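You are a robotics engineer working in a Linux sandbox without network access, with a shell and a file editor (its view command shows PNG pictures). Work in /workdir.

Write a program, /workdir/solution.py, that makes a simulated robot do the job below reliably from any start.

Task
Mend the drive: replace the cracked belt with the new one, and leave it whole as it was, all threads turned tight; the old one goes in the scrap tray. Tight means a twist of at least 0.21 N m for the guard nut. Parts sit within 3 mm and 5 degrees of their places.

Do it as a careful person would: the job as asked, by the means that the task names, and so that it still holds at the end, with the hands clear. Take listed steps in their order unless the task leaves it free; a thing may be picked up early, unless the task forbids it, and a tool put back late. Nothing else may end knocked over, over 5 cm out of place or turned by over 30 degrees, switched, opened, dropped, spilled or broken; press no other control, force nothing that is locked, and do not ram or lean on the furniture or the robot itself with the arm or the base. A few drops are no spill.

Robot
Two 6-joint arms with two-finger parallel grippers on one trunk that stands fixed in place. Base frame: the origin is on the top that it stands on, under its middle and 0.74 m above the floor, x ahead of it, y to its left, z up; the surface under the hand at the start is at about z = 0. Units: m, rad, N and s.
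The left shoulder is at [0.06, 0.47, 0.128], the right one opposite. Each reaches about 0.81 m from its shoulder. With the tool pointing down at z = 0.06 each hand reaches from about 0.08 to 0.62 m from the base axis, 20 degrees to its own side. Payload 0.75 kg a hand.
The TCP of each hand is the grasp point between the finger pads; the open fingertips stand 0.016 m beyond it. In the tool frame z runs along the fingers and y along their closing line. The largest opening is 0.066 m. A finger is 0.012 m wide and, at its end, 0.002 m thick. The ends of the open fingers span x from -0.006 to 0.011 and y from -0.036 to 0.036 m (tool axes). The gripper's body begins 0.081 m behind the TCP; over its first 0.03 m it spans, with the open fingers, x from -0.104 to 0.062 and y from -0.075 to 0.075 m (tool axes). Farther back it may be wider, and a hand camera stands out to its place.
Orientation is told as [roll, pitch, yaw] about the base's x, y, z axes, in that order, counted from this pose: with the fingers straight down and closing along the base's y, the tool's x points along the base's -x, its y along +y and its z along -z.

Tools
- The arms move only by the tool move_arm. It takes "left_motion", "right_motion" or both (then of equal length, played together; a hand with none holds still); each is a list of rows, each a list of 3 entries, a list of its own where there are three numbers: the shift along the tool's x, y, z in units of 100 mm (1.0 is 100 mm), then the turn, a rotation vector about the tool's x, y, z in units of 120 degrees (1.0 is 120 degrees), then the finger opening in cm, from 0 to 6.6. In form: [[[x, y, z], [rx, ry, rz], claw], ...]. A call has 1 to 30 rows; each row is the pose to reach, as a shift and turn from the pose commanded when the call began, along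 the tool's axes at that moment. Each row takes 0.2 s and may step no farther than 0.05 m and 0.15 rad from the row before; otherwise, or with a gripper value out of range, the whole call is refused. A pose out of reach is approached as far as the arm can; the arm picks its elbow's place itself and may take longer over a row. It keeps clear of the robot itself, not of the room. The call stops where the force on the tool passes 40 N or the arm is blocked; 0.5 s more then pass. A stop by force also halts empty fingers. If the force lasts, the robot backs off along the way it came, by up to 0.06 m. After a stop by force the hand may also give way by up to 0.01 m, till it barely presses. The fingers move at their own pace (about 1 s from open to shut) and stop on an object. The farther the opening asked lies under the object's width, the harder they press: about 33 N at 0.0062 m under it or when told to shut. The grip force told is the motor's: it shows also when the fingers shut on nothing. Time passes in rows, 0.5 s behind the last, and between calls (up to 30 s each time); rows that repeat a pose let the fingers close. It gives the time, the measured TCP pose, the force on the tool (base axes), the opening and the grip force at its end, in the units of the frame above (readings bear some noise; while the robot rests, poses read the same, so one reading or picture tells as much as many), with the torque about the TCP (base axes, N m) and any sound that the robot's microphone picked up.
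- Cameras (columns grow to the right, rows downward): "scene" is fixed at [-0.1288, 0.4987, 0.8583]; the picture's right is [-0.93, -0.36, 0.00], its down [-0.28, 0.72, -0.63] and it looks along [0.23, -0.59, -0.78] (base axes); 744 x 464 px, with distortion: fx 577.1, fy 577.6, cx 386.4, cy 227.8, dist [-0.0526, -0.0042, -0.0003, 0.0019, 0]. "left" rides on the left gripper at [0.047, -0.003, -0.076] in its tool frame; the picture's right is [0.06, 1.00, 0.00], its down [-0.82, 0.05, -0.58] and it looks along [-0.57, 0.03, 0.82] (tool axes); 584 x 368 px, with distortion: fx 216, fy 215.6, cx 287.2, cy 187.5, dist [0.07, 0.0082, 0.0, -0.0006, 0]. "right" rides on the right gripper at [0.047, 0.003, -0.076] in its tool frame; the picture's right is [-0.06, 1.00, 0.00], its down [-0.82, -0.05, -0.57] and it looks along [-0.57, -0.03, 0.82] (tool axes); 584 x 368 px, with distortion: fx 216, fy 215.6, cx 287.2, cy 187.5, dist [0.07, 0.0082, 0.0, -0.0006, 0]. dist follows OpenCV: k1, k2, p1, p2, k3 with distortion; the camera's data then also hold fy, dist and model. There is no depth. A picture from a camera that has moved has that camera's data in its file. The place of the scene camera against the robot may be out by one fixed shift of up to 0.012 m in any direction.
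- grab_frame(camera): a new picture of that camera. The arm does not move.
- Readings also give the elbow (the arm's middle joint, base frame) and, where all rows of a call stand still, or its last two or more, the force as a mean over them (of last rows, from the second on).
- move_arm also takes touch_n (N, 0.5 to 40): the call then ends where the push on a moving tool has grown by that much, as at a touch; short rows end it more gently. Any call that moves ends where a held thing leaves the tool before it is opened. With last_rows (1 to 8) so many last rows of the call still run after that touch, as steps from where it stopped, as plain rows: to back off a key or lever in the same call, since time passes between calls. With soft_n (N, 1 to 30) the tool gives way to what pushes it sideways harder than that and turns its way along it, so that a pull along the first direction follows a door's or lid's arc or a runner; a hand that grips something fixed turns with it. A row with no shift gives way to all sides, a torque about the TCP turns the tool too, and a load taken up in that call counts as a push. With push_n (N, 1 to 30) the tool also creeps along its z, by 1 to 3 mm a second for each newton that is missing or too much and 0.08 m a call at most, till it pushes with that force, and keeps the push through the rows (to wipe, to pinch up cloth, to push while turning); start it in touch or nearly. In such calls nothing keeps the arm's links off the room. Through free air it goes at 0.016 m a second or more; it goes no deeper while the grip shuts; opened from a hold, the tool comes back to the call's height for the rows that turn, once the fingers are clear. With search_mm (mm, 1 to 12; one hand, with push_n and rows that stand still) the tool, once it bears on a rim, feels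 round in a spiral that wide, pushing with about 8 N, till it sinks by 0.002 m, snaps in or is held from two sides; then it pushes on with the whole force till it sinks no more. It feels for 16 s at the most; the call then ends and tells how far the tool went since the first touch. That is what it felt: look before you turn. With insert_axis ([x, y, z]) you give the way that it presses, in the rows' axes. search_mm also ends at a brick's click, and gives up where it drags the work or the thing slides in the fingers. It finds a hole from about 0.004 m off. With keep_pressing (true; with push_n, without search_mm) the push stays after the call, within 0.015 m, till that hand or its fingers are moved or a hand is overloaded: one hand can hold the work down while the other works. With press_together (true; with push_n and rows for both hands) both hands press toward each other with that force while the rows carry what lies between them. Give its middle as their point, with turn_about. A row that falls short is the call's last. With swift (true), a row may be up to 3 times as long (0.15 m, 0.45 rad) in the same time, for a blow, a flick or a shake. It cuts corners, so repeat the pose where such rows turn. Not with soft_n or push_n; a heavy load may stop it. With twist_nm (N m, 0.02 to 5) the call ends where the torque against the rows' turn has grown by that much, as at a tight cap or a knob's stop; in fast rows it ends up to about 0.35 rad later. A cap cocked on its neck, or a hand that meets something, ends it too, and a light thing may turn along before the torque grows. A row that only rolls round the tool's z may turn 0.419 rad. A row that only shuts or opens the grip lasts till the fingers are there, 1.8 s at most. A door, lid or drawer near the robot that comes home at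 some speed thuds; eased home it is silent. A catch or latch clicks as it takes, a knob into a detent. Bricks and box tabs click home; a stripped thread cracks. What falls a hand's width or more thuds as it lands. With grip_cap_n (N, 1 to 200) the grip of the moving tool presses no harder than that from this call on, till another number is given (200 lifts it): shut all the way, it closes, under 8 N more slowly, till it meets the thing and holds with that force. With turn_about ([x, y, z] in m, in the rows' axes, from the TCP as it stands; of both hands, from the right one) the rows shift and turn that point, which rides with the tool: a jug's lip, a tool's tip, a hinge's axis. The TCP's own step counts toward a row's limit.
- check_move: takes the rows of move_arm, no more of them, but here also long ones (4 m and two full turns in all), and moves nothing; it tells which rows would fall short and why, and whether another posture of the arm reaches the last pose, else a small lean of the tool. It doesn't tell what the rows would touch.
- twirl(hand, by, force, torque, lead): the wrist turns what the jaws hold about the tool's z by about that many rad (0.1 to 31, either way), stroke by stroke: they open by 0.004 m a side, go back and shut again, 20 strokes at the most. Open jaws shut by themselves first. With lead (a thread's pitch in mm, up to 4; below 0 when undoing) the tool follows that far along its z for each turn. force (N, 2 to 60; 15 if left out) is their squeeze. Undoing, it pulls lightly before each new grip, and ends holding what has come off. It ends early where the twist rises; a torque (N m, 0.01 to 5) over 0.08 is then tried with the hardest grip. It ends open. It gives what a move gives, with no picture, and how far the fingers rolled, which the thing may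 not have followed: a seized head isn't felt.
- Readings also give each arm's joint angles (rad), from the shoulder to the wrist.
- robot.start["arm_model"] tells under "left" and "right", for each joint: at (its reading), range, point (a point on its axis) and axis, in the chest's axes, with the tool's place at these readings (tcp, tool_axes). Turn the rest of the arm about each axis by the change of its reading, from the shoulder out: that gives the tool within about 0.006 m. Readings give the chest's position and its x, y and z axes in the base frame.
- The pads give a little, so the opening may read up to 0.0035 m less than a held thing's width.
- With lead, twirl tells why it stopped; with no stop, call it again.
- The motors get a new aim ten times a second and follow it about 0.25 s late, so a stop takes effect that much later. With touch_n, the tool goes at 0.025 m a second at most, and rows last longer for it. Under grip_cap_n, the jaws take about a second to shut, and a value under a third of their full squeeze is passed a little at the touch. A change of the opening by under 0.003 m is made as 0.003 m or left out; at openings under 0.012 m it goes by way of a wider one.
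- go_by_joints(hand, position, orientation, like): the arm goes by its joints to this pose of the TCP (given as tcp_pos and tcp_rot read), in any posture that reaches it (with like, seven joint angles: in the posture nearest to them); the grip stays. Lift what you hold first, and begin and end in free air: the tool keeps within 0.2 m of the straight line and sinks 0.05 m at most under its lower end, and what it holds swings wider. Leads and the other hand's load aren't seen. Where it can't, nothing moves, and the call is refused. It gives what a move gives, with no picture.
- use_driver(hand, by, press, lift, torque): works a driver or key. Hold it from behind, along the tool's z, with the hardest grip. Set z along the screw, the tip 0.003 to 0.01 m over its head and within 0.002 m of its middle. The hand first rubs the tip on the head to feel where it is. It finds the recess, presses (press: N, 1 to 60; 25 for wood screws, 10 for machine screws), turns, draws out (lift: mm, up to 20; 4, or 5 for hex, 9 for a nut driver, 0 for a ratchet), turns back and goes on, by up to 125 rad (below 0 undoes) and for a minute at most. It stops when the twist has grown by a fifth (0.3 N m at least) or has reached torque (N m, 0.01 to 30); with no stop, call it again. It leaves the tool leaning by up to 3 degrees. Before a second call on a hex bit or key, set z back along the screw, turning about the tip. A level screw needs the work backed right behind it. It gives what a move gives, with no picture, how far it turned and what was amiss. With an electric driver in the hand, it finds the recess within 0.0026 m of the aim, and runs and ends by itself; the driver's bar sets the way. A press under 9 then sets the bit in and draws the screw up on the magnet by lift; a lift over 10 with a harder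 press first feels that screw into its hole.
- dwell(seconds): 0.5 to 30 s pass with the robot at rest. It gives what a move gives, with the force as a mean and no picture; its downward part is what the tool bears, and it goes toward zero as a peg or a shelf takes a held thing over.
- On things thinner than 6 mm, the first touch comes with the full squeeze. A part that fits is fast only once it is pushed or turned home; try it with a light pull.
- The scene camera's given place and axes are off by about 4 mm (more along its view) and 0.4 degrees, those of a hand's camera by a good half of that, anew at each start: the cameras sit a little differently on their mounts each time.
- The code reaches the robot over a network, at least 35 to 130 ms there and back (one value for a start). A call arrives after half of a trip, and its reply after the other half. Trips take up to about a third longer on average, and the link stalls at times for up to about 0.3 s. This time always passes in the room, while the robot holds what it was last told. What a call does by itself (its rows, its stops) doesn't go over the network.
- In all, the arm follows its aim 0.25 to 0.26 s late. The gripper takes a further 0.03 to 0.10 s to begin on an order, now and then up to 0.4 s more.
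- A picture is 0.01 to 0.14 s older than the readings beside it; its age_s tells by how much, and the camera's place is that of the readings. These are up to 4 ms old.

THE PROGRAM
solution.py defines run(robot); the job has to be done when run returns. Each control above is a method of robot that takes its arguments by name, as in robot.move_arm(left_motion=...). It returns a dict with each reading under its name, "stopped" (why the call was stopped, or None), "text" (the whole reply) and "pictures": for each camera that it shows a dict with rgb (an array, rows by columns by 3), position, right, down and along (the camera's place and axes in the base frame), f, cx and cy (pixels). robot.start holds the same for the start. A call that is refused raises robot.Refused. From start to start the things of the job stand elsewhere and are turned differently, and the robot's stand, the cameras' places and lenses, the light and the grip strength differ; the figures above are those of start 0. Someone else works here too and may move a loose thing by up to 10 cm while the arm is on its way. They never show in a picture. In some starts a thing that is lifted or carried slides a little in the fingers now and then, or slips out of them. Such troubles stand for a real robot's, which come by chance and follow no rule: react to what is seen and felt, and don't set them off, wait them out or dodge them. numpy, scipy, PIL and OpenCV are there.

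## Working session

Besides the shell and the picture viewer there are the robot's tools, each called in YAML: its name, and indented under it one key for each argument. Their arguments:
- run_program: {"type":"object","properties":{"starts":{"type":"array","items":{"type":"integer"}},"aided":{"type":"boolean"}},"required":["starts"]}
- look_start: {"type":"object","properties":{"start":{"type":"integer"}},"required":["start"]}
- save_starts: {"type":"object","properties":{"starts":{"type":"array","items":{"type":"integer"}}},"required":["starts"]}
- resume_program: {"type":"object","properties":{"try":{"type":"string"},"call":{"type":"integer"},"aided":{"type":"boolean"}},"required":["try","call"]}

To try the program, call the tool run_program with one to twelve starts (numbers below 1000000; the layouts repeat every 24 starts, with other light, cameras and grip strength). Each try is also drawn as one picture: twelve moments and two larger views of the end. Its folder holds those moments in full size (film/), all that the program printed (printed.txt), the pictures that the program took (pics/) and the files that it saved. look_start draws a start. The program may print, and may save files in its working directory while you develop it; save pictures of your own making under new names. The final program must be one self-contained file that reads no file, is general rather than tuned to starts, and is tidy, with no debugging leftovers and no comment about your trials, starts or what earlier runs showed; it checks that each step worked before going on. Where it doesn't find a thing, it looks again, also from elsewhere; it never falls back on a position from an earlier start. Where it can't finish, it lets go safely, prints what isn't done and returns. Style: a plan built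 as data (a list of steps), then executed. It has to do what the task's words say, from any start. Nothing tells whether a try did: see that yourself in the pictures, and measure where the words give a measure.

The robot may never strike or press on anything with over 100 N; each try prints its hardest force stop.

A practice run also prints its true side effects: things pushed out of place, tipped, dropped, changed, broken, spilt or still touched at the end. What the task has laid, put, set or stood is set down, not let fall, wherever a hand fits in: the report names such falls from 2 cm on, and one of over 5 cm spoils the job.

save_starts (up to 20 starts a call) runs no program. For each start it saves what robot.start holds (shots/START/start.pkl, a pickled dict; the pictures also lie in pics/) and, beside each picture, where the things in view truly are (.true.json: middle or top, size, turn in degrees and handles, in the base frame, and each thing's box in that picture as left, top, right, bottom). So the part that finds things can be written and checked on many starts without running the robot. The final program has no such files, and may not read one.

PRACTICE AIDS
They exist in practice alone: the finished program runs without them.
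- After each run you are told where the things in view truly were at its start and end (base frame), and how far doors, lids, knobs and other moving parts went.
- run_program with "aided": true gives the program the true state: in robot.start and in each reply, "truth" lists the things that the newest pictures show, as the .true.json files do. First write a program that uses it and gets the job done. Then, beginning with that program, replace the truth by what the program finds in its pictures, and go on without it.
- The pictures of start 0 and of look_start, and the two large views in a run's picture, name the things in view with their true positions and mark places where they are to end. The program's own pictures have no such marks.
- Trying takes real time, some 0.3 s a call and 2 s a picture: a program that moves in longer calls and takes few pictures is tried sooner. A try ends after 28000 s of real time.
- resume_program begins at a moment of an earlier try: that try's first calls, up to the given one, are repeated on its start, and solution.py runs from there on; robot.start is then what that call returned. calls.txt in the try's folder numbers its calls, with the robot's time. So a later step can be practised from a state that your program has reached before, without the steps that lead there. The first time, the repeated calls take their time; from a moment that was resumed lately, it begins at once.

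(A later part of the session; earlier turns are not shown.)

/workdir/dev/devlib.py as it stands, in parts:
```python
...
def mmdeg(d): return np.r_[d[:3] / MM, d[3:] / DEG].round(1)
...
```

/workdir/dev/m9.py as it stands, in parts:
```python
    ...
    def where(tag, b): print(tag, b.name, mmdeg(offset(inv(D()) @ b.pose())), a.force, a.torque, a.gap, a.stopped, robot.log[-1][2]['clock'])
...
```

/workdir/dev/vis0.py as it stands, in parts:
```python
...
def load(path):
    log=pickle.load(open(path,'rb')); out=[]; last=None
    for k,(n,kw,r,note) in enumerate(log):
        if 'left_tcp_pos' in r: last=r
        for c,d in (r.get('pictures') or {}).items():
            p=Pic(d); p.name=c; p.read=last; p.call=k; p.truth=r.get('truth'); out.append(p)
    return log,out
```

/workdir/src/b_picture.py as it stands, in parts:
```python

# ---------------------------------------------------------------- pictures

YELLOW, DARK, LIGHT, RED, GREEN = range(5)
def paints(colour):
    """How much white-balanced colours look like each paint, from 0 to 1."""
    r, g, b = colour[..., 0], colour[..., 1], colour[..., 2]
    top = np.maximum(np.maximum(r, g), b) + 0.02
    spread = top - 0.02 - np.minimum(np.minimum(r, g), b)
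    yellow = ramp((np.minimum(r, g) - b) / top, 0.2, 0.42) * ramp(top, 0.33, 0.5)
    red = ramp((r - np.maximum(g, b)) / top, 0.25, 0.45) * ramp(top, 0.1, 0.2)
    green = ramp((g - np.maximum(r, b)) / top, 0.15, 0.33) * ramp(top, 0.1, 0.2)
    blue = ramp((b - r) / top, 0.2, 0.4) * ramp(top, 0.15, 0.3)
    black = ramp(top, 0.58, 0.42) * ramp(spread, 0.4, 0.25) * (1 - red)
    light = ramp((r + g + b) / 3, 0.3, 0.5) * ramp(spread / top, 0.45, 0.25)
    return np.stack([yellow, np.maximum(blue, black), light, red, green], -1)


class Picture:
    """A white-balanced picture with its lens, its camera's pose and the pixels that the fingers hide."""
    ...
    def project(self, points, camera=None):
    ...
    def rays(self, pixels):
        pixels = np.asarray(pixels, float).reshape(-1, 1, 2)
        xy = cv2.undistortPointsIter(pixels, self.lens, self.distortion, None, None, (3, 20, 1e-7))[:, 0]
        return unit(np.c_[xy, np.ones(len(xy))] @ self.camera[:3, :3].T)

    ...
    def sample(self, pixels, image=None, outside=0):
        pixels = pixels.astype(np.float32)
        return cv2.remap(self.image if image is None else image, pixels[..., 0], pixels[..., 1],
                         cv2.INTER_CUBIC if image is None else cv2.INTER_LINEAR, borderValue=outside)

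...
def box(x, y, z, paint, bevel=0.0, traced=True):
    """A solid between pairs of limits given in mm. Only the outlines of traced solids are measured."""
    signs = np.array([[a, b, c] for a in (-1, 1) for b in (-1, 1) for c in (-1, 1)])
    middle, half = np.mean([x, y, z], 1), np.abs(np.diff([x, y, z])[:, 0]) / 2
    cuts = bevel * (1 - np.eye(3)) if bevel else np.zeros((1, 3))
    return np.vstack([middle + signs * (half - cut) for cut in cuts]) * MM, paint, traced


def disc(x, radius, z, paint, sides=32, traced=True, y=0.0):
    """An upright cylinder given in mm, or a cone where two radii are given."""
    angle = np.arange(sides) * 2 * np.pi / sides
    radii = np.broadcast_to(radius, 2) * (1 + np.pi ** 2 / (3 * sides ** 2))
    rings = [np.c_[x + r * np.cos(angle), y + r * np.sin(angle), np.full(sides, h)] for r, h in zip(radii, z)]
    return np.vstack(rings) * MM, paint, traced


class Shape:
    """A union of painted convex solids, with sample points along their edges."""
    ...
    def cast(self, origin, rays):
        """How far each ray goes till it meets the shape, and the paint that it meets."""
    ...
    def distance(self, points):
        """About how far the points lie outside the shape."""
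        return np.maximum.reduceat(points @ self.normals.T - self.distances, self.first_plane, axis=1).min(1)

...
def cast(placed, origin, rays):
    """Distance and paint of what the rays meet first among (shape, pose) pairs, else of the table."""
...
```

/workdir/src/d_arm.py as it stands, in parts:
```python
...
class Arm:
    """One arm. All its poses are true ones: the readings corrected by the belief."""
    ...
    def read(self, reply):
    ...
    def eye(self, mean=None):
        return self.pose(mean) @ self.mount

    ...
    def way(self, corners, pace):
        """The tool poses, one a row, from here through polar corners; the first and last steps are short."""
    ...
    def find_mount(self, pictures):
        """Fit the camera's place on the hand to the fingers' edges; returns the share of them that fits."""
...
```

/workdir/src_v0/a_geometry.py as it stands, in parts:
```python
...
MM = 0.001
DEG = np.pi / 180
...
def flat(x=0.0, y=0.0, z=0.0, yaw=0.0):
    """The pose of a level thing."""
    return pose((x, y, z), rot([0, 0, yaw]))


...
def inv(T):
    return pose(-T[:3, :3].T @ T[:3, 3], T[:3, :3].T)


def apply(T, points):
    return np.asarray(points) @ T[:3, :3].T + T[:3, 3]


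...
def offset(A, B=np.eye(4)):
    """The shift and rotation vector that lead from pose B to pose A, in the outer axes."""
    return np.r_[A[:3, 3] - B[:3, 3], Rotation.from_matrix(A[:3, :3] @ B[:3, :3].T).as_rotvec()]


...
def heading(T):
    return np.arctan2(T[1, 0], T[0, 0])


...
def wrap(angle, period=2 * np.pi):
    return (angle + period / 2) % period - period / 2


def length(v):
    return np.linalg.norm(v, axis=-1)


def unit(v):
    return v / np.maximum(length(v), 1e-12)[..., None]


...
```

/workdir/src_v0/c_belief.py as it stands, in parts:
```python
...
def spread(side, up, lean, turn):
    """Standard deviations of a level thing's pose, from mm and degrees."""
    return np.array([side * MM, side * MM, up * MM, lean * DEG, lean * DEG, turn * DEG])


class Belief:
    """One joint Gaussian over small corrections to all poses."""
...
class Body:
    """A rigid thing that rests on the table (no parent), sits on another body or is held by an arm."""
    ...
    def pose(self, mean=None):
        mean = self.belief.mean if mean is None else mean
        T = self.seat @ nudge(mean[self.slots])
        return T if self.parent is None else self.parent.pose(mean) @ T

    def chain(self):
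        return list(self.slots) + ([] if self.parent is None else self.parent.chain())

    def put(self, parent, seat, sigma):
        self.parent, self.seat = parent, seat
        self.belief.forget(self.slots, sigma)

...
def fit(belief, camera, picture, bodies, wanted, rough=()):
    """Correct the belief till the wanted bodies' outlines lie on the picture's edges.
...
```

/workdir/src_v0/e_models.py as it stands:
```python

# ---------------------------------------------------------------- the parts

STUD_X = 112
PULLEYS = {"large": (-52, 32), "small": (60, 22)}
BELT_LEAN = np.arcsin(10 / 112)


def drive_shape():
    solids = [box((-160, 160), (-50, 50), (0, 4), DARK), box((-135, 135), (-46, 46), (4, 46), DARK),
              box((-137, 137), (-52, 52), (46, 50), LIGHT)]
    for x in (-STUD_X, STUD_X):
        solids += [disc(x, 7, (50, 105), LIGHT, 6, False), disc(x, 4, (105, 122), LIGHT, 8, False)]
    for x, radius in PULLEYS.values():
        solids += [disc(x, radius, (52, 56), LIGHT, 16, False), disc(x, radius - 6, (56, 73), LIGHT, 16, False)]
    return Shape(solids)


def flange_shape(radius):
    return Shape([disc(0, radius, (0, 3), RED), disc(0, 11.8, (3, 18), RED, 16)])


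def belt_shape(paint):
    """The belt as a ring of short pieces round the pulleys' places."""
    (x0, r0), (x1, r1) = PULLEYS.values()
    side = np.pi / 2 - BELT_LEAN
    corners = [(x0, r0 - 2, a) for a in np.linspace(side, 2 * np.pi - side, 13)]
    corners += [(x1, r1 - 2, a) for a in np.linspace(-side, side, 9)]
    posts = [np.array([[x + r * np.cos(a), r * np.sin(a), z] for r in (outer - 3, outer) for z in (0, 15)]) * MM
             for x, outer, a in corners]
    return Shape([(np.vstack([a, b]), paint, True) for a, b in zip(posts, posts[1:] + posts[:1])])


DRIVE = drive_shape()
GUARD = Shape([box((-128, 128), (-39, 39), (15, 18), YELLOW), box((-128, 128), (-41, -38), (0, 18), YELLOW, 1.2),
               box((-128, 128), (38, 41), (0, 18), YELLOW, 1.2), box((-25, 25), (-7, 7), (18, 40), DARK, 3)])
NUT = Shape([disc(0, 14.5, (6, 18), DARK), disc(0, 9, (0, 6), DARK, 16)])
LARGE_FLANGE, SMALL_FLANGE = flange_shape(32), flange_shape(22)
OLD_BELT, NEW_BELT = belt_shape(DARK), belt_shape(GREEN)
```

View /workdir/pics/m1.png

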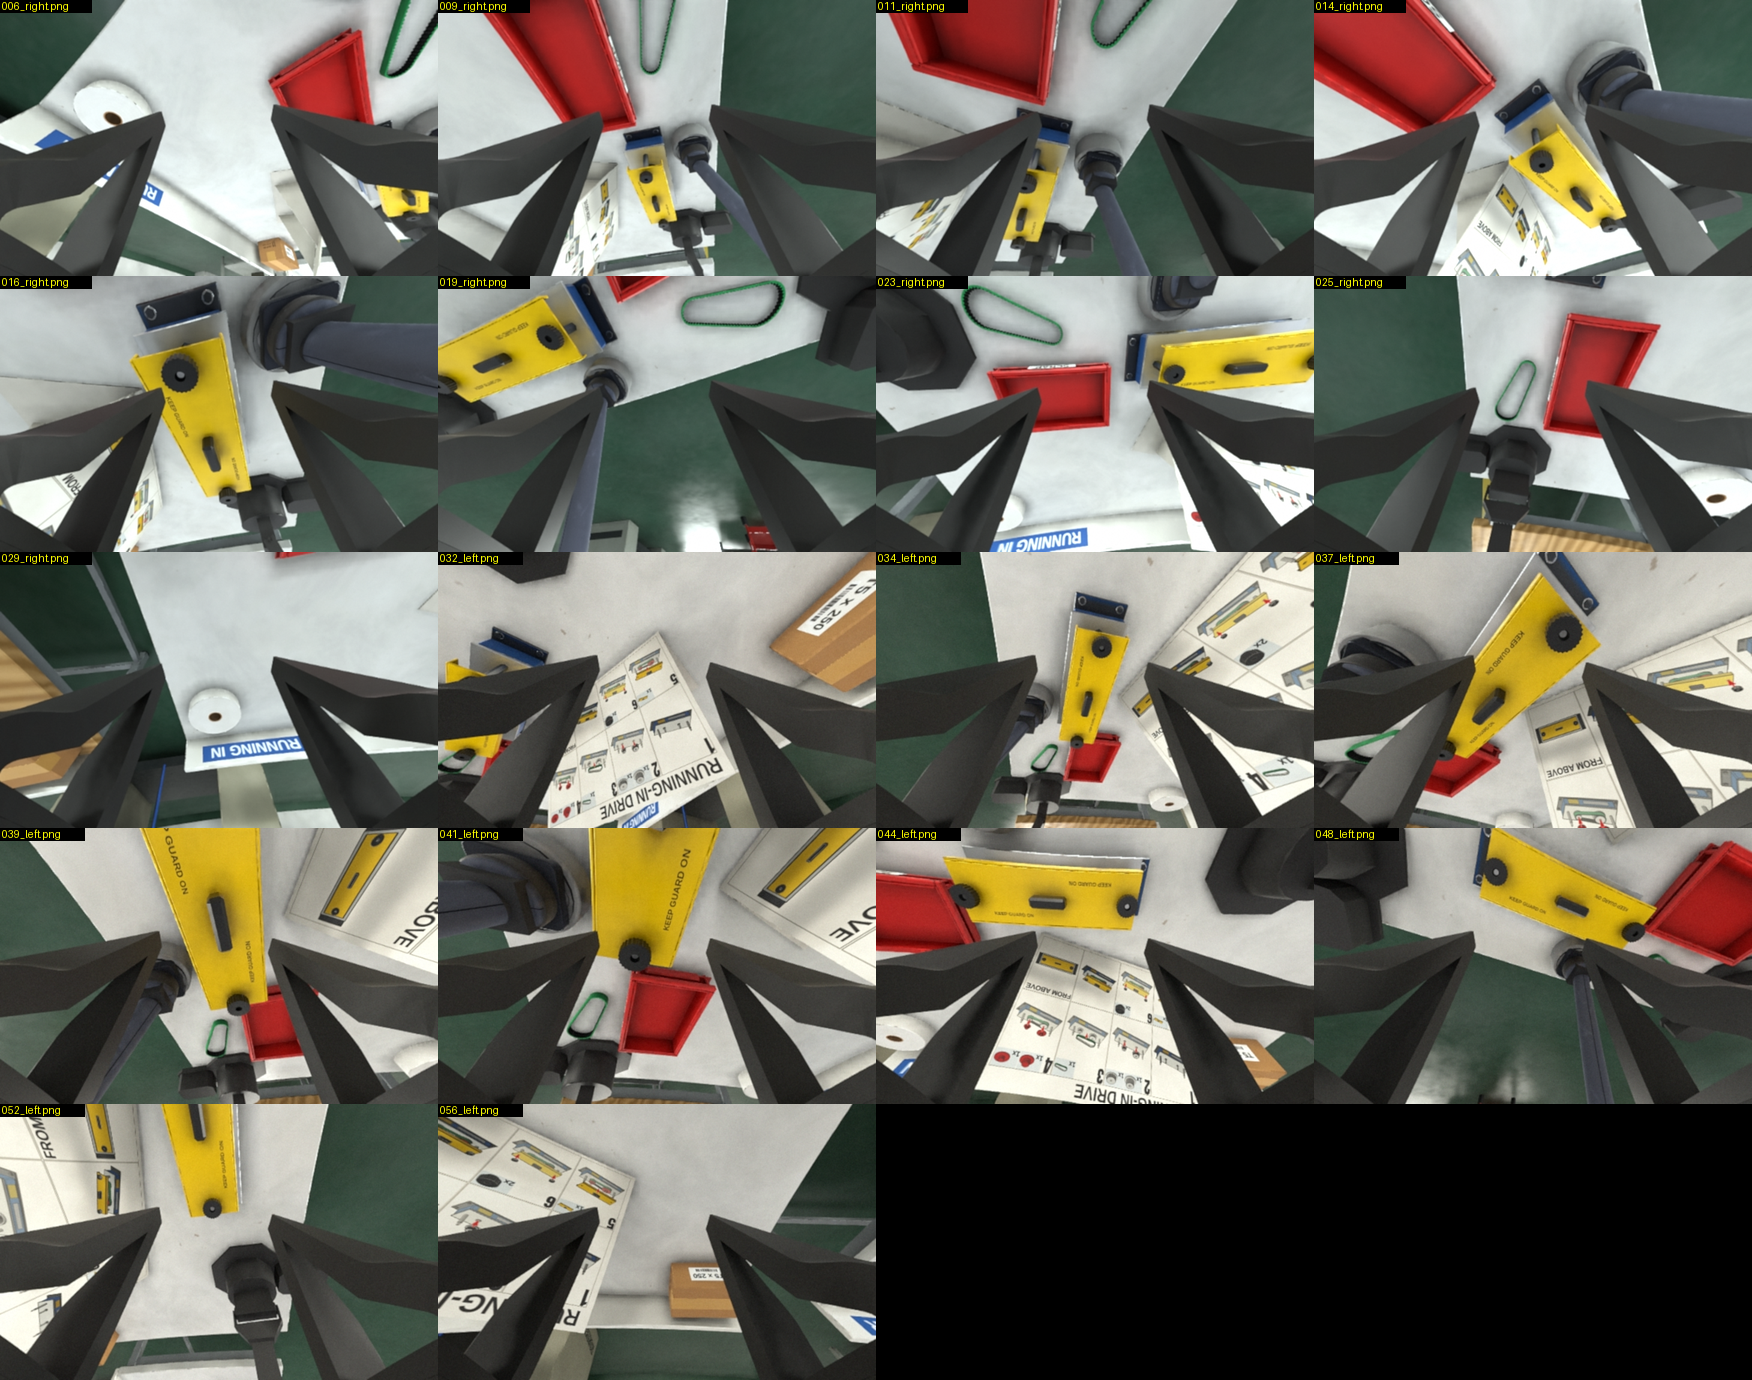

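View /workdir/pics/m.png

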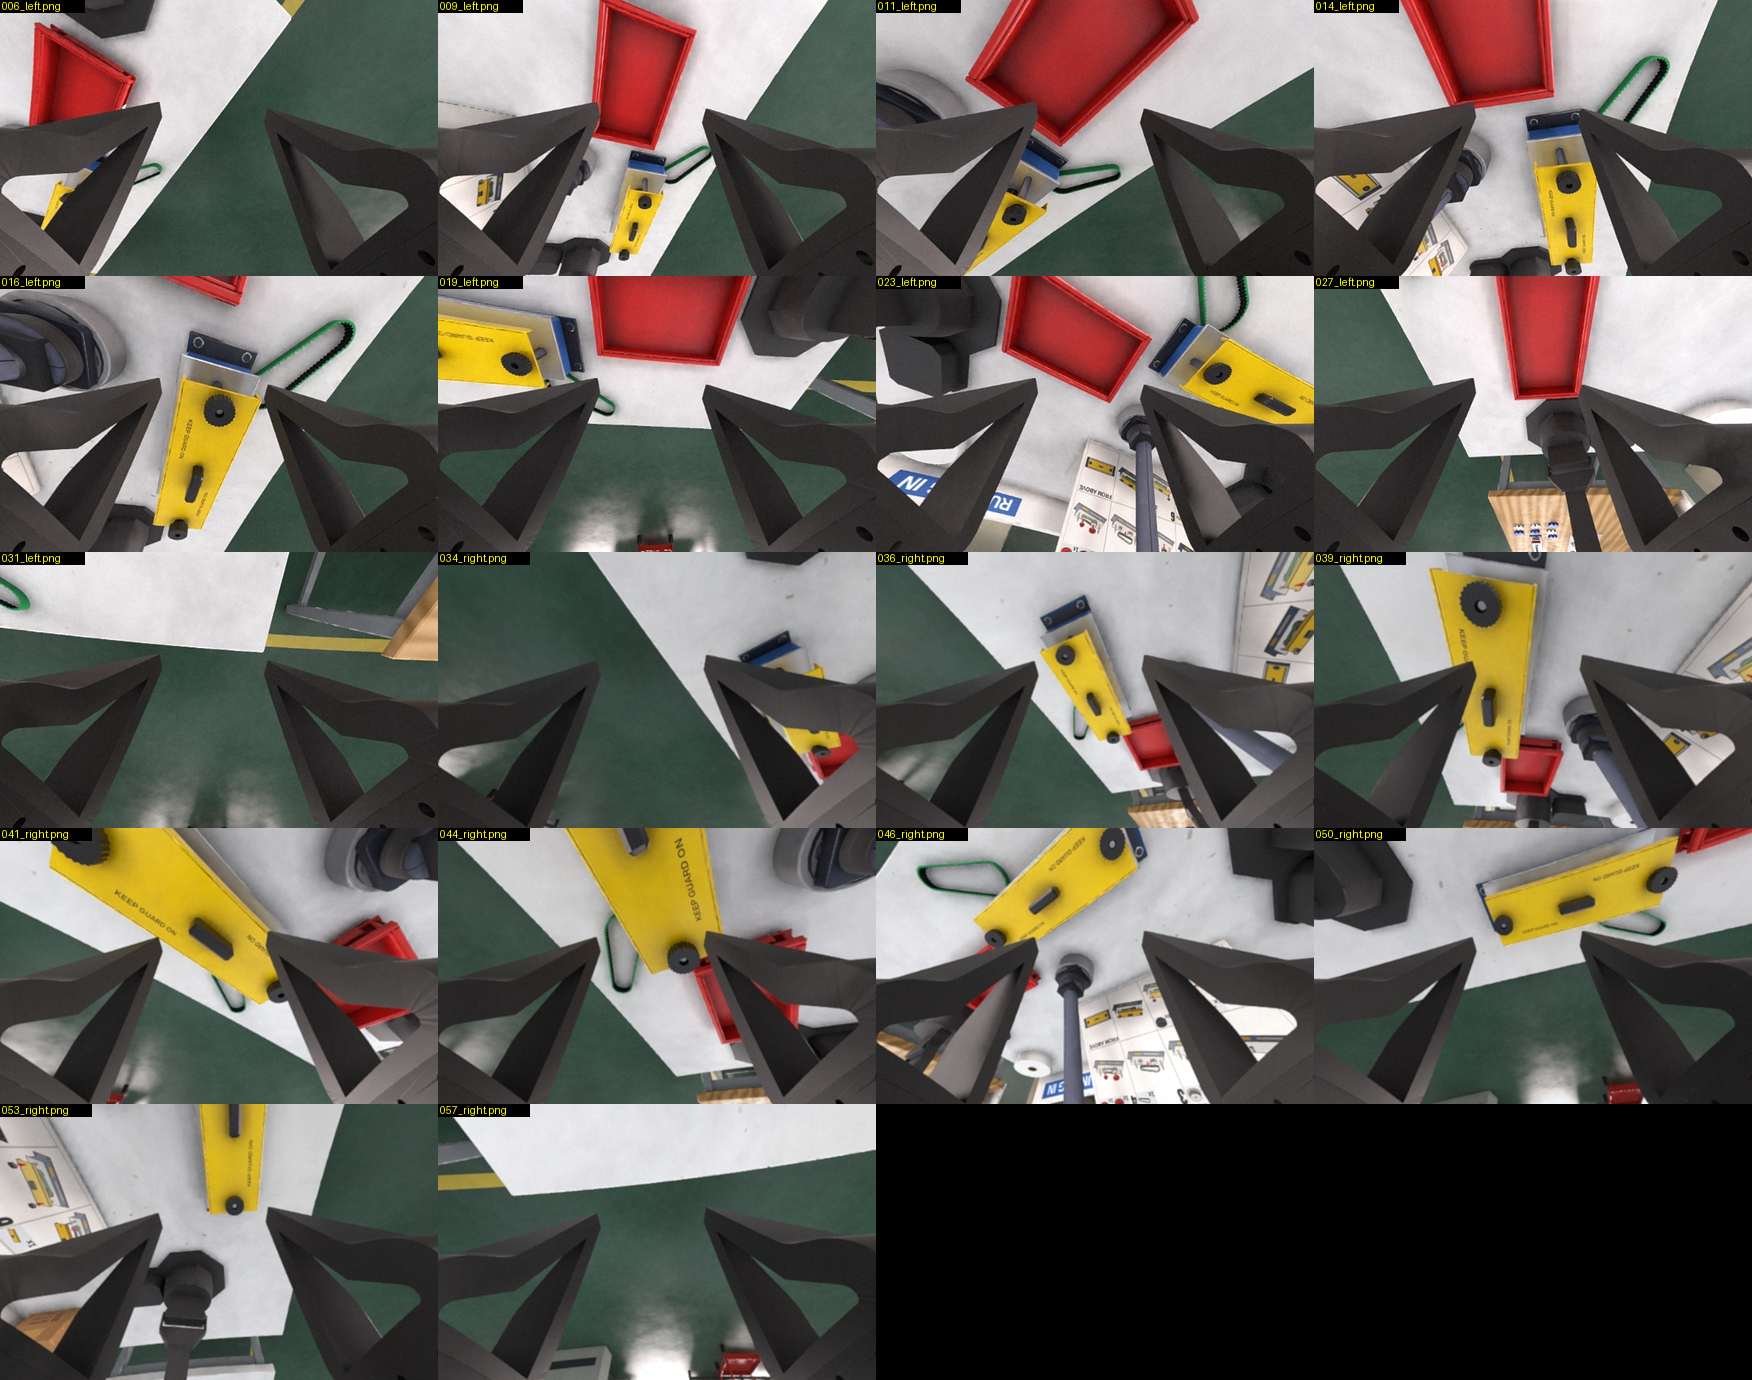

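```bash
cd /workdir && python3 - <<'E'
p='src/b_picture.py'; s=open(p).read()
s=s.replace('''    return np.stack([yellow, np.maximum(blue, black), light, red, green], -1)''','''    return np.stack([yellow, np.maximum(np.maximum(blue, black), green), light, red, green], -1)''')
open(p,'w').write(s)
p='src/e_models.py'; s=open(p).read()
s='''

# ---------------------------------------------------------------- the parts

STUD_X = 112
PULLEYS = {"large": (-52, 32), "small": (60, 22)}
BELT_LEAN = np.arcsin(10 / 112)


def belt_pieces():
    """The belt as a ring of short pieces round the pulleys' places."""
    (x0, r0), (x1, r1) = PULLEYS.values()
    side = np.pi / 2 - BELT_LEAN
    corners = [(x0, r0 - 2, a) for a in np.linspace(side, 2 * np.pi - side, 13)]
    corners += [(x1, r1 - 2, a) for a in np.linspace(-side, side, 9)]
    posts = [np.array([[x + r * np.cos(a), r * np.sin(a), z] for r in (outer - 3, outer) for z in (0, 15)]) * MM
             for x, outer, a in corners]
    return [(np.vstack([a, b]), DARK, True) for a, b in zip(posts, posts[1:] + posts[:1])]


DRIVE = Shape([box((-160, 160), (-50, 50), (0, 4), DARK), box((-135, 135), (-46, 46), (4, 46), DARK),
               box((-137, 137), (-52, 52), (46, 50), LIGHT)]
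              + [disc(x, radius, z, LIGHT, 6, False) for x in (-STUD_X, STUD_X)
                 for radius, z in ((7, (50, 105)), (4, (105, 122)))])
WHEELS = Shape([disc(x, radius - less, z, LIGHT, 16, False) for x, radius in PULLEYS.values()
                for less, z in ((0, (52, 56)), (6, (56, 73)))])
GUARD = Shape([box((-128, 128), (-39, 39), (15, 18), YELLOW), box((-128, 128), (-41, -38), (0, 18), YELLOW, 1.2),
               box((-128, 128), (38, 41), (0, 18), YELLOW, 1.2), box((-25, 25), (-7, 7), (18, 40), DARK, 3)])
NUT = Shape([disc(0, 14.5, (6, 18), DARK), disc(0, 9, (0, 6), DARK, 16)])
FLANGES = {size: Shape([disc(0, radius, (0, 3), RED), disc(0, 11.8, (3, 18), RED, 16)])
           for size, (_, radius) in PULLEYS.items()}
BELT = Shape(belt_pieces())
TRAY = Shape([box((-120, 120), (-75, 75), (0, 8), RED)]
             + [box((-120, 120), (53 * sign, 75 * sign), (8, 45), RED) for sign in (-1, 1)]
             + [box((98 * sign, 120 * sign), (-75, 75), (8, 45), RED) for sign in (-1, 1)])
MAST = np.vstack([disc(x, 21, (z, z), DARK, 12)[0] for x, z in ((0, 90), (-185, 600))]), DARK, False
STAND = Shape([MAST, disc(0, 45, (0, 50), LIGHT, 16, False), disc(0, 38, (50, 115), DARK, 12, False)]
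              + [solid for y in (-470, 470) for solid in (
                  disc(60, 105, (0, 20), DARK, 12, False, y), disc(60, 62, (20, 80), DARK, 12, False, y),
                  disc(60, 50, (80, 150), DARK, 12, False, y), box((-110, 60), (y - 45, y + 45), (0, 60), DARK, 0, False))])
'''
open(p,'w').write(s)
E
cat > src/f_sight.py <<'E'


# ---------------------------------------------------------------- seeing

GRID = 4 * MM
CELLS = np.stack(np.meshgrid(np.arange(-0.3, 0.7, GRID), np.arange(-0.75, 0.75, GRID), indexing="ij"), -1)
GOOD_SHARE = 0.7


class SceneCamera(Body):
    """The fixed camera, whose place is known only roughly."""

    def __init__(self, robot, belief):
        super().__init__(belief, "scene camera", None)
        self.robot, self.eye = robot, self.pose
        self.put(None, Picture(robot.start["pictures"]["scene"]).camera, spread(8, 8, 0.4, 0.4))

    def picture(self):
        picture = Picture(self.robot.grab_frame(camera="scene")["pictures"]["scene"])
        picture.camera = self.eye()
        return picture


def top_view(picture, values, z, placed):
    """A map of a picture's values on the level plane z; nan where fingers or placed shapes are in the way."""
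    coarse = np.stack(np.meshgrid(np.arange(1.5, picture.width, 4), np.arange(1.5, picture.height, 4)), -1)
    covered = cast(placed, picture.camera[:3, 3], picture.rays(coarse))[0].reshape(coarse.shape[:2]) < np.inf
    covered = cv2.resize(ndimage.binary_dilation(covered).astype(np.float32), (picture.width, picture.height))
    values = np.where(picture.hidden + covered > 0.5, np.nan, values).astype(np.float32)
    return picture.sample(picture.project(np.dstack([CELLS, np.full(CELLS.shape[:2], z)])), values, np.nan)


def likenesses(picture, shape, paint, z, placed, allowed):
    """The level poses at height z at which a picture shows most of a shape's paint and least around it."""
    seen = top_view(picture, paints(picture.image)[..., paint], z + shape.middle[2], placed)
    seen, known = np.nan_to_num(seen), np.isfinite(seen).astype(np.float32)
    size = int(shape.radius / GRID) + 8
    across = np.arange(-2 * size, 2 * size + 1) * GRID / 2
    points = np.stack(np.meshgrid(across, across, [1.0], indexing="ij"), -1).reshape(-1, 3)
    outside = np.min([shape.distance(points * [1, 1, h]) for h in (1 * MM, 2 * shape.middle[2] * 0.42)], 0)
    apart = ndimage.distance_transform_edt(outside.reshape(len(across), -1) > 1 * MM) * GRID / 2
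    yaws, scores = np.arange(0, 360, 6) if shape.radius > 0.06 else [0], []
    for yaw in yaws:
        turned = ndimage.rotate(apart, yaw, reshape=False, order=1, cval=1)[::2, ::2]
        on, off = [band / band.sum() for band in (turned < 3 * MM, (turned > 11 * MM) & (turned < 26 * MM))]
        scores.append(cv2.filter2D(seen, -1, on, borderType=0) - cv2.filter2D(seen + 0.3 * (1 - known), -1, off, borderType=0))
    scores = np.array(scores) * allowed
    peaks = np.argwhere((scores == ndimage.maximum_filter(scores, (15, 9, 9), mode="wrap")) & (scores > 0.12))
    peaks = sorted(peaks.tolist(), key=lambda peak: -scores[tuple(peak)])
    return [(flat(*CELLS[i, j], z, yaws[k] * DEG), scores[k, i, j]) for k, i, j in peaks[:4]]
E
cat > dev/replay.py <<'E'
import sys,pickle,glob,time,os
src=''.join(open(f).read() for f in sorted(glob.glob('/workdir/src/[a-g]_*.py')))+open('/workdir/dev/devlib.py').read()
exec(compile(src,'src','exec'))
class Fake:
    def __init__(s,run):
        s.log=pickle.load(open('/workdir/runs/%s/log.pkl'%run,'rb')); s.start=s.log[0][2]; s.k=0
    def grab_frame(s,camera): return s.log[s.k][2]
    def frames(s,arms):
        for s.k,(n,kw,r) in enumerate(s.log):
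            if n=='move_arm':
                for a in arms: a.read(r)
            if n=='grab_frame': yield kw['camera']
    def true(s,name):
        for n,kw,r in s.log:
            for t in r.get('truth') or []:
                if t['name']==name and 'centre' in t: return flat(*t['centre'][:2],0,t['yaw']*DEG)
RUNS=['017_start%d'%i for i in (1,3,4,7,9,12,13,15,20,21,22,23)]
E
cat > dev/t9.py <<'E'
exec(open('/workdir/dev/replay.py').read())
for i in range(24):
    st=pickle.load(open(f'shots/{i}/start.pkl','rb')); p=Picture(st['pictures']['scene'])
    import json
    g=[t for f in glob.glob(f'shots/{i}/pics/000_*.true.json') for t in json.load(open(f))['things'] if t['name']=='belt guard'][0]
    t0=time.time(); L=likenesses(p,GUARD,YELLOW,.09,[(STAND,np.eye(4))],1)
    print(i,'%.1fs'%(time.time()-t0),[(((T[:2,3]-g['centre'][:2])/MM).round().tolist(),round(wrap(heading(T)-g['yaw']*DEG,np.pi)/DEG),round(float(s),2)) for T,s in L])
E
python3 dev/t9.py
```

```text
0 2.1s [([4.0, -10.0], 0, 0.88), ([4.0, -10.0], 0, 0.88), ([-308.0, -222.0], 0, 0.38), ([-308.0, -222.0], 0, 0.38)]
1 1.8s [([-8.0, 6.0], 0, 0.8), ([-8.0, 6.0], 0, 0.8), ([-328.0, -38.0], 0, 0.37), ([-328.0, -38.0], 0, 0.37)]
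2 1.6s [([4.0, 2.0], 0, 0.7), ([4.0, 2.0], 0, 0.7), ([80.0, -82.0], -90, 0.24), ([80.0, -82.0], -90, 0.24)]
3 1.8s [([-12.0, -10.0], 6, 0.68), ([-12.0, -10.0], 6, 0.68), ([24.0, 26.0], 54, 0.43), ([24.0, 26.0], 54, 0.43)]
4 1.8s [([-4.0, -10.0], 0, 0.76), ([-4.0, -10.0], 0, 0.76), ([288.0, -522.0], 0, 0.47), ([292.0, -522.0], 0, 0.47)]
5 1.7s [([16.0, -2.0], 0, 0.83), ([16.0, -2.0], 0, 0.83), ([-364.0, -714.0], 0, 0.47), ([-360.0, -714.0], 0, 0.47)]
6 1.8s [([82.0, 122.0], -66, 0.24), ([82.0, 122.0], -66, 0.24), ([46.0, 110.0], -48, 0.24), ([46.0, 110.0], -48, 0.24)]
7 1.5s [([398.0, -514.0], 0, 0.24), ([402.0, -514.0], 0, 0.24), ([406.0, -514.0], 0, 0.24), ([410.0, -514.0], 0, 0.24)]
8 1.8s [([-24.0, 6.0], 0, 0.7), ([-24.0, 6.0], 0, 0.7), ([40.0, 66.0], 72, 0.32), ([40.0, 66.0], 72, 0.32)]
9 1.5s [([0.0, 2.0], 0, 0.74), ([0.0, 2.0], 0, 0.74), ([-420.0, 518.0], 0, 0.29), ([-416.0, 518.0], 0, 0.29)]
10 1.9s [([-24.0, 10.0], 6, 0.68), ([-24.0, 10.0], 6, 0.68), ([-64.0, 98.0], 60, 0.32), ([-64.0, 98.0], 60, 0.32)]
11 2.1s [([0.0, 2.0], 0, 0.83), ([0.0, 2.0], 0, 0.83), ([84.0, -78.0], -90, 0.24), ([84.0, -78.0], -90, 0.24)]
12 1.7s [([266.0, 528.0], -90, 0.26), ([266.0, 528.0], -90, 0.26), ([-330.0, 796.0], 30, 0.23), ([-330.0, 796.0], 30, 0.23)]
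13 2.2s [([60.0, 94.0], -36, 0.39), ([60.0, 94.0], -36, 0.39), ([-140.0, 278.0], -48, 0.22), ([-140.0, 278.0], -48, 0.22)]
14 1.8s [([-228.0, 218.0], -30, 0.21), ([-228.0, 218.0], -30, 0.21), ([84.0, 114.0], -84, 0.21), ([84.0, 114.0], -84, 0.21)]
15 1.3s [([-24.0, -18.0], 6, 0.65), ([-24.0, -18.0], 6, 0.65), ([32.0, 90.0], -84, 0.33), ([32.0, 90.0], -84, 0.33)]
16 1.5s [([-6.0, 10.0], 0, 0.85), ([-6.0, 10.0], 0, 0.85), ([214.0, 398.0], 0, 0.43), ([218.0, 398.0], 0, 0.43)]
17 1.3s [([10.0, 2.0], 0, 0.87), ([10.0, 2.0], 0, 0.87), ([270.0, 118.0], 12, 0.48), ([270.0, 118.0], 12, 0.48)]
18 1.4s [([-16.0, -14.0], 6, 0.69), ([-16.0, -14.0], 6, 0.69), ([32.0, 22.0], 54, 0.45), ([32.0, 22.0], 54, 0.45)]
19 1.3s [([0.0, -2.0], 0, 0.83), ([0.0, -2.0], 0, 0.83), ([-396.0, 518.0], 0, 0.41), ([-392.0, 518.0], 0, 0.41)]
20 1.3s [([64.0, 118.0], -30, 0.3), ([64.0, 118.0], -30, 0.3), ([-380.0, -306.0], -36, 0.22), ([-380.0, -306.0], -36, 0.22)]
21 1.3s [([-8.0, 102.0], 42, 0.4), ([-8.0, 102.0], 42, 0.4), ([68.0, 30.0], 48, 0.37), ([68.0, 30.0], 48, 0.37)]
22 1.6s [([0.0, 6.0], 0, 0.81), ([0.0, 6.0], 0, 0.81), ([76.0, -74.0], -90, 0.22), ([76.0, -74.0], -90, 0.22)]
23 1.9s [([-16.0, 2.0], 0, 0.74), ([-16.0, 2.0], 0, 0.74), ([56.0, -94.0], 78, 0.34), ([56.0, -94.0], 78, 0.34)]
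```

```bash
cd /workdir && cat > src/f_sight.py <<'E'


# ---------------------------------------------------------------- seeing

GRID = 4 * MM
CELLS = np.stack(np.meshgrid(np.arange(-0.3, 0.7, GRID), np.arange(-0.75, 0.75, GRID), indexing="ij"), -1)
GOOD_SHARE = 0.7


def top_view(picture, values, z, placed):
    """A map of a picture's values on the level plane z; nan where fingers or placed shapes are in the way."""
    coarse = np.stack(np.meshgrid(np.arange(1.5, picture.width, 4), np.arange(1.5, picture.height, 4)), -1)
    covered = cast(placed, picture.camera[:3, 3], picture.rays(coarse))[0].reshape(coarse.shape[:2]) < np.inf
    covered = cv2.resize(ndimage.binary_dilation(covered).astype(np.float32), (picture.width, picture.height))
    values = np.where(picture.hidden + covered > 0.5, np.nan, values).astype(np.float32)
    return picture.sample(picture.project(np.dstack([CELLS, np.full(CELLS.shape[:2], z)])), values, np.nan)


def likenesses(picture, shape, paint, z, placed, allowed=1.0):
    """The level poses at height z where a picture shows most of a paint on a shape and least around it."""
    seen = top_view(picture, paints(picture.image)[..., paint], z + shape.middle[2], placed)
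    size = int(shape.radius / GRID) + 8
    across = np.arange(-2 * size, 2 * size + 1) * GRID / 2
    points = np.stack(np.meshgrid(across, across, [shape.middle[2]], indexing="ij"), -1).reshape(-1, 3)
    outside = np.minimum(shape.distance(points * [1, 1, 0.1]), shape.distance(points * [1, 1, 0.85]))
    apart = ndimage.distance_transform_edt(outside.reshape(len(across), -1) > 1 * MM) * GRID / 2
    yaws, scores = np.arange(0, 360, 6) if shape.radius > 0.06 else [0], []
    for yaw in yaws:
        turned = ndimage.rotate(apart, yaw, reshape=False, order=1, cval=1)[::2, ::2]
        on, off = [band / band.sum() for band in (turned < 3 * MM, (turned > 11 * MM) & (turned < 26 * MM))]
        scores.append(cv2.filter2D(np.nan_to_num(seen), -1, on) - cv2.filter2D(np.nan_to_num(seen, nan=0.3), -1, off))
    scores, best = np.array(scores) * allowed, []
    while len(best) < 3 and scores.max() > 0.15:
        k, i, j = np.unravel_index(scores.argmax(), scores.shape)
        best.append(flat(*CELLS[i, j], z, yaws[k] * DEG))
        print("     like", best[-1][:2, 3].round(3), yaws[k], scores.max().round(2))
        alike = np.abs(wrap(np.array(yaws) - yaws[k], 360)) < 60
        scores[alike] *= length(CELLS - CELLS[i, j]) > 0.04
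    return best


class Scene:
    """The bodies on the table, and how pictures correct what is known of them."""

    def __init__(self):
        self.belief = Belief()
        self.bodies = []

    def add(self, name, shape):
        self.bodies.append(Body(self.belief, name, shape))
        return self.bodies[-1]

    def known(self, but=()):
        return [body for body in self.bodies if body.is_placed() and body not in but]

    def placed(self, but=()):
        return [(body.shape, body.pose()) for body in self.known(but)]

    def match(self, arm, picture, wanted, rough=(), needed=()):
        """Correct the belief by those wanted bodies that the picture shows about where they should be.

        Returns the pixels of outline seen of each. Nothing is corrected unless the needed ones are among them.
        """
        wanted = [body for body in wanted if body.is_placed()]
        while wanted:
            mean, cov, seen = fit(self.belief, arm, picture, self.known(), wanted, [b for b in rough if b in wanted])
            print("   fit", {b.name: (int(v[0]), round(float(v[1]), 2)) for b, v in seen.items() if v[0]})
            misfits = [body for body, (size, share) in seen.items() if size > 15 and share < GOOD_SHARE]
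            worst = min(misfits, key=lambda body: seen[body][1], default=None)
            if worst in needed or any(seen[body][0] < 60 for body in needed):
                break
            if worst is None:
                self.belief.mean, self.belief.cov = mean, cov
                return {body: size for body, (size, _) in seen.items() if size > 15}
            wanted.remove(worst)
        picture.camera = arm.eye()
        return {}
E
python3 - <<'E'
p='/workdir/src/c_belief.py'; s=open(p).read()
s=s.replace('''    def chain(self):
        return list''','''    def is_placed(self):
        return self.seat is not None and (not isinstance(self.parent, Body) or self.parent.is_placed())

    def chain(self):
        return list''')
open(p,'w').write(s)
E
cat > dev/t10.py <<'E'
exec(open('/workdir/dev/replay.py').read())
def survey(run,verbose=False):
    R=Fake(run); S=Scene(); arms={k:Arm(R,S.belief,k) for k in ('left','right')}
    stand=S.add('stand',STAND); stand.put(None,np.eye(4),np.zeros(6))
    drive,guard,tray,belt=S.add('drive',DRIVE),S.add('guard',GUARD),S.add('tray',TRAY),S.add('belt',BELT)
    nuts=[S.add('nut%d'%k,NUT) for k in (0,1)]
    guard.put(drive,flat(z=.09),spread(.2,.1,.05,.1))
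    for n,x in zip(nuts,(-.112,.112)): n.put(drive,flat(x,0,.108),spread(.1,.1,.05,0))
    marks=[drive,guard,*nuts]; count={'left':0,'right':0}; views=[]
    for cam in R.frames(arms.values()):
        if cam=='scene': continue
        a=arms[cam]; p=a.picture(); count[cam]+=1
        if count[cam]==1: print('mount',a.find_mount([p])); views.append((a,a.joints,p)); continue
        p.camera=a.eye(); print(R.k,cam,count[cam])
        if not drive.is_placed():
            for T in likenesses(p,GUARD,YELLOW,.09,S.placed()):
                drive.put(None,T@flat(z=-.09),spread(50,0,0,10))
                if S.match(a,p,marks,[drive,guard],[guard]): break
                drive.seat=None
        else: S.match(a,p,marks,[drive,guard] if count[cam]==2 else [])
        views.append((a,a.joints,p))
    for nm,b in (('belt guard',drive),):
        o=offset(b.pose(),R.true(nm)); o[5]=wrap(o[5],np.pi); print('RESULT',run,nm,mmdeg(o))
    for a in arms.values(): print('RESULT   ',a.side,(S.belief.mean[a.joint_slots]/DEG).round(1),(S.belief.mean[a.shift_slots]/MM).round(1))
    out=[]
    for a,j,p in views:
        m=S.belief.mean.copy(); m[a.wobble_slots]=0
        p.camera=a.pose(m,j)@a.mount; p.fitted=None; out.append((a.side,p.__dict__))
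    pickle.dump((out,drive.pose()),open('/tmp/views_%s.pkl'%run,'wb'))
for run in (sys.argv[1:] or RUNS): survey(run)
E
(python3 dev/t10.py 017_start{1,3,4,7,9,12} > /tmp/a.txt & python3 dev/t10.py 017_start{13,15,20,21,22,23} > /tmp/b.txt; wait); head -42 /tmp/a.txt; grep -h RESULT /tmp/a.txt /tmp/b.txt; grep -h mount /tmp/[ab].txt | tr '\n' ' ' | cut -c1-700
```

```text
mount 0.9583333333333334
7 right 2
     like [0.132 0.002] 90 0.66
     like [0.132 0.002] 270 0.66
     like [0.132 0.042] 90 0.58
   fit {'drive': (142, 0.07), 'guard': (352, 0.53), 'nut0': (60, 0.16), 'nut1': (49, 0.52)}
   fit {'guard': (353, 0.48), 'nut0': (60, 0.18), 'nut1': (50, 0.72)}
   fit {'guard': (299, 0.93), 'nut1': (21, 1.0)}
9 right 3
   fit {'drive': (129, 0.98), 'guard': (254, 0.93), 'nut0': (48, 1.0), 'nut1': (32, 1.0)}
11 right 4
   fit {'drive': (222, 0.95), 'guard': (469, 0.88), 'nut0': (101, 1.0), 'nut1': (50, 1.0)}
13 right 5
   fit {'drive': (294, 0.99), 'guard': (663, 0.96), 'nut0': (160, 1.0), 'nut1': (35, 1.0)}
15 right 6
   fit {'drive': (234, 0.98), 'guard': (583, 0.95), 'nut0': (109, 1.0), 'nut1': (38, 1.0)}
18 right 7
   fit {'drive': (563, 0.41), 'guard': (511, 0.93), 'nut0': (60, 1.0), 'nut1': (27, 1.0)}
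   fit {'guard': (510, 0.94), 'nut0': (60, 1.0), 'nut1': (27, 1.0)}
20 right 8
   fit {'drive': (98, 1.0)}
23 right 9
   fit {}
mount 0.9305555555555556
27 left 2
   fit {'drive': (189, 0.98), 'guard': (500, 0.99), 'nut0': (60, 1.0), 'nut1': (90, 1.0)}
29 left 3
   fit {'drive': (214, 0.98), 'guard': (650, 0.99), 'nut0': (44, 1.0), 'nut1': (162, 0.97)}
31 left 4
   fit {'guard': (710, 0.85), 'nut0': (108, 1.0)}
33 left 5
   fit {'guard': (388, 0.96), 'nut0': (141, 0.98)}
35 left 6
   fit {'drive': (107, 0.85), 'guard': (724, 0.97), 'nut0': (116, 1.0), 'nut1': (71, 1.0)}
38 left 7
   fit {'drive': (85, 0.98), 'guard': (601, 0.9), 'nut0': (92, 1.0), 'nut1': (89, 1.0)}
41 left 8
   fit {'drive': (1, 0.0), 'guard': (449, 0.9), 'nut1': (83, 1.0)}
44 left 9
   fit {}
RESULT 017_start1 belt guard [ 6.9  1.6  0.  -0.  -0.   1.1]
RESULT    left [-0.5  0.4 -0.2 -0.8 -1.9 -0.4] [-2.7  1.9  2.4]
RESULT 017_start1 belt guard [ 6.9  1.6  0.  -0.  -0.   1.1]
RESULT    left [-0.5  0.4 -0.2 -0.8 -1.9 -0.4] [-2.7  1.9  2.4]
RESULT    right [-0.3  0.4 -0.8  3.6 -3.5  1.2] [ 2.7 -3.4  3.7]
RESULT 017_start3 belt guard [-6.6 -2.5  0.  -0.  -0.   0.1]
RESULT    left [-0.2  0.3  0.2  1.4  0.6  0.6] [-0.7  0.3  2.1]
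RESULT    right [ 0.7  0.4  0.4 -2.5  1.1  1.2] [ 0.4 -0.9  4. ]
RESULT 017_start4 belt guard [-2.3 -1.7  0.   0.   0.   0.9]
RESULT    left [-1.5  0.  -0.5  2.8  2.6 -5.3] [-1.5  2.   1.8]
RESULT    right [ 2.   0.6 -0.4 -3.5 -0.3  0.9] [ 2.1 -2.2  2.2]
RESULT 017_start7 belt guard [ 0.3 -0.4  0.   0.   0.   0.2]
RESULT    left [-1.1  0.8 -0.3  2.3  1.7  1.8] [0.2 3.6 2.7]
RESULT    right [-0.6 -0.2  0.4  2.6 -1.   1.7] [-0.3 -3.6  5.5]
RESULT 017_start9 belt guard [ 3.4  0.6  0.   0.   0.  -0.1]
RESULT    left [ 1.3  0.5 -0.1 -4.1 -1.8 -1.5] [-1.4 -0.5  1. ]
RESULT    right [ 0.5  0.8 -0.5 -2.7  0.3 -0.7] [1.2 0.3 4.7]
RESULT 017_start12 belt guard [-1.1  0.2  0.   0.   0.   0.2]
RESULT    left [ 0.8  0.5 -0.4 -2.9  0.2 -2.1] [-1.4 -1.3  2.9]
RESULT    right [ 0.5  0.2  0.5 -1.6  0.5 -2.1] [1.4 1.7 0.7]
RESULT 017_start13 belt guard [ 2.4 -2.1  0.   0.   0.  -0.4]
RESULT    left [ 0.2  0.7 -1.1  0.4  0.1  2.8] [ 1.4  0.2 -1.9]
RESULT    right [ 0.1  0.5  0.1 -2.3 -0.3  2.1] [-1.6  0.2  2.2]
RESULT 017_start15 belt guard [-1.   0.8  0.  -0.  -0.   0.2]
RESULT    left [-1.1 -0.2  0.1  3.8 -1.9 -0.3] [-4.7  5.   2.2]
RESULT    right [-1.   0.1 -0.8  4.2  1.7 -0.4] [ 5.  -4.9 -1.2]
RESULT 017_start20 belt guard [ 1.1 -0.6  0.   0.   0.  -0.5]
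RESULT    left [ 1.5  1.2 -1.  -4.6 -0.3 -0.3] [-2.3 -1.1 -0.2]
RESULT    right [-0.   0.5 -0.3 -2.1  1.7  0.3] [2.  1.4 1.1]
RESULT 017_start21 belt guard [4.3 1.3 0.  0.  0.  0.9]
RESULT    left [-0.9  0.3  0.  -1.4  3.2  0.8] [ 4.4 -0.6  3.1]
RESULT    right [ 0.7  0.4 -0.2 -0.5 -3.5  2.3] [-4.7  0.1  2.6]
RESULT 017_start22 belt guard [-6.3  2.2  0.  -0.  -0.   1. ]
RESULT    left [-0.1  0.5 -0.3 -2.4  0.8 -1.8] [-8.9  0.4 -0.3]
RESULT    right [ 1.4  0.2 -0.6  0.2  0.6  4.2] [ 8.7 -1.3  3.7]
RESULT 017_start23 belt guard [-2.2  2.2  0.  -0.  -0.   0.7]
RESULT    left [ 0.   0.4 -0.6 -0.6  0.4 -1.8] [-1.6  2.6  1.9]
RESULT    right [-0.   0.4 -0.1  2.5 -1.4  0.8] [ 1.7 -3.3  3.5]
mount 0.9583333333333334 mount 0.9305555555555556 mount 0.9861111111111112 mount 0.9444444444444444 mount 0.4861111111111111 mount 0.4027777777777778 mount 0.4861111111111111 mount 0.4722222222222222 mount 0.9861111111111112 mount 0.9444444444444444 mount 0.4444444444444444 mount 0.4583333333333333 mount 0.4861111111111111 mount 0.4305555555555556 mount 0.9166666666666666 mount 0.9444444444444444 mount 0.5 mount 0.4166666666666667 mount 0.4861111111111111 mount 0.4166666666666667 mount 1.0 mount 0.9305555555555556 mount 0.9305555555555556 mount 0.9166666666666666 
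```

```bash
cd /workdir && cat > dev/t11.py <<'E'
exec(open('/workdir/dev/replay.py').read())
def load(run):
    out,D=pickle.load(open('/tmp/views_%s.pkl'%run,'rb')); P=[]
    for side,d in out:
        p=Picture.__new__(Picture); p.__dict__=d; P.append(p)
    return P,D
def wire(p,shapes,z=3,crop=None):
    im=cv2.resize(p.rgb,None,fx=z,fy=z,interpolation=cv2.INTER_CUBIC); im=(255*(im/255.)**.7).astype(np.uint8)
    for sh,T in shapes:
        pts=apply(T,sh.points); eye=p.camera[:3,3]
        vis=cast(shapes,eye,unit(pts-eye))[0]>length(pts-eye)-.6*MM
        for u in p.project(pts[vis]): cv2.circle(im,tuple((((u+.5)*z-.5)*16).round().astype(int)),10,(0,255,255),-1,cv2.LINE_AA,4)
    return im
if __name__=='__main__':
    ims=[]
    for run,k in (('017_start1',6),('017_start21',5),('017_start1',4),('017_start21',15)):
        P,D=load(run); R=Fake(run); G=R.true('belt guard'); 
        if abs(wrap(heading(G)-heading(D)))>1: D=D@flat(yaw=np.pi)
        ims.append(wire(P[k],[(DRIVE,D),(GUARD,D@flat(z=.09)),(TRAY,D@inv(G)@R.true('scrap tray'))])[:500])
    cv2.imwrite('pics/m.png',np.vstack(ims)[...,::-1])
E
python3 dev/t11.py
```

```text
(no output)
```

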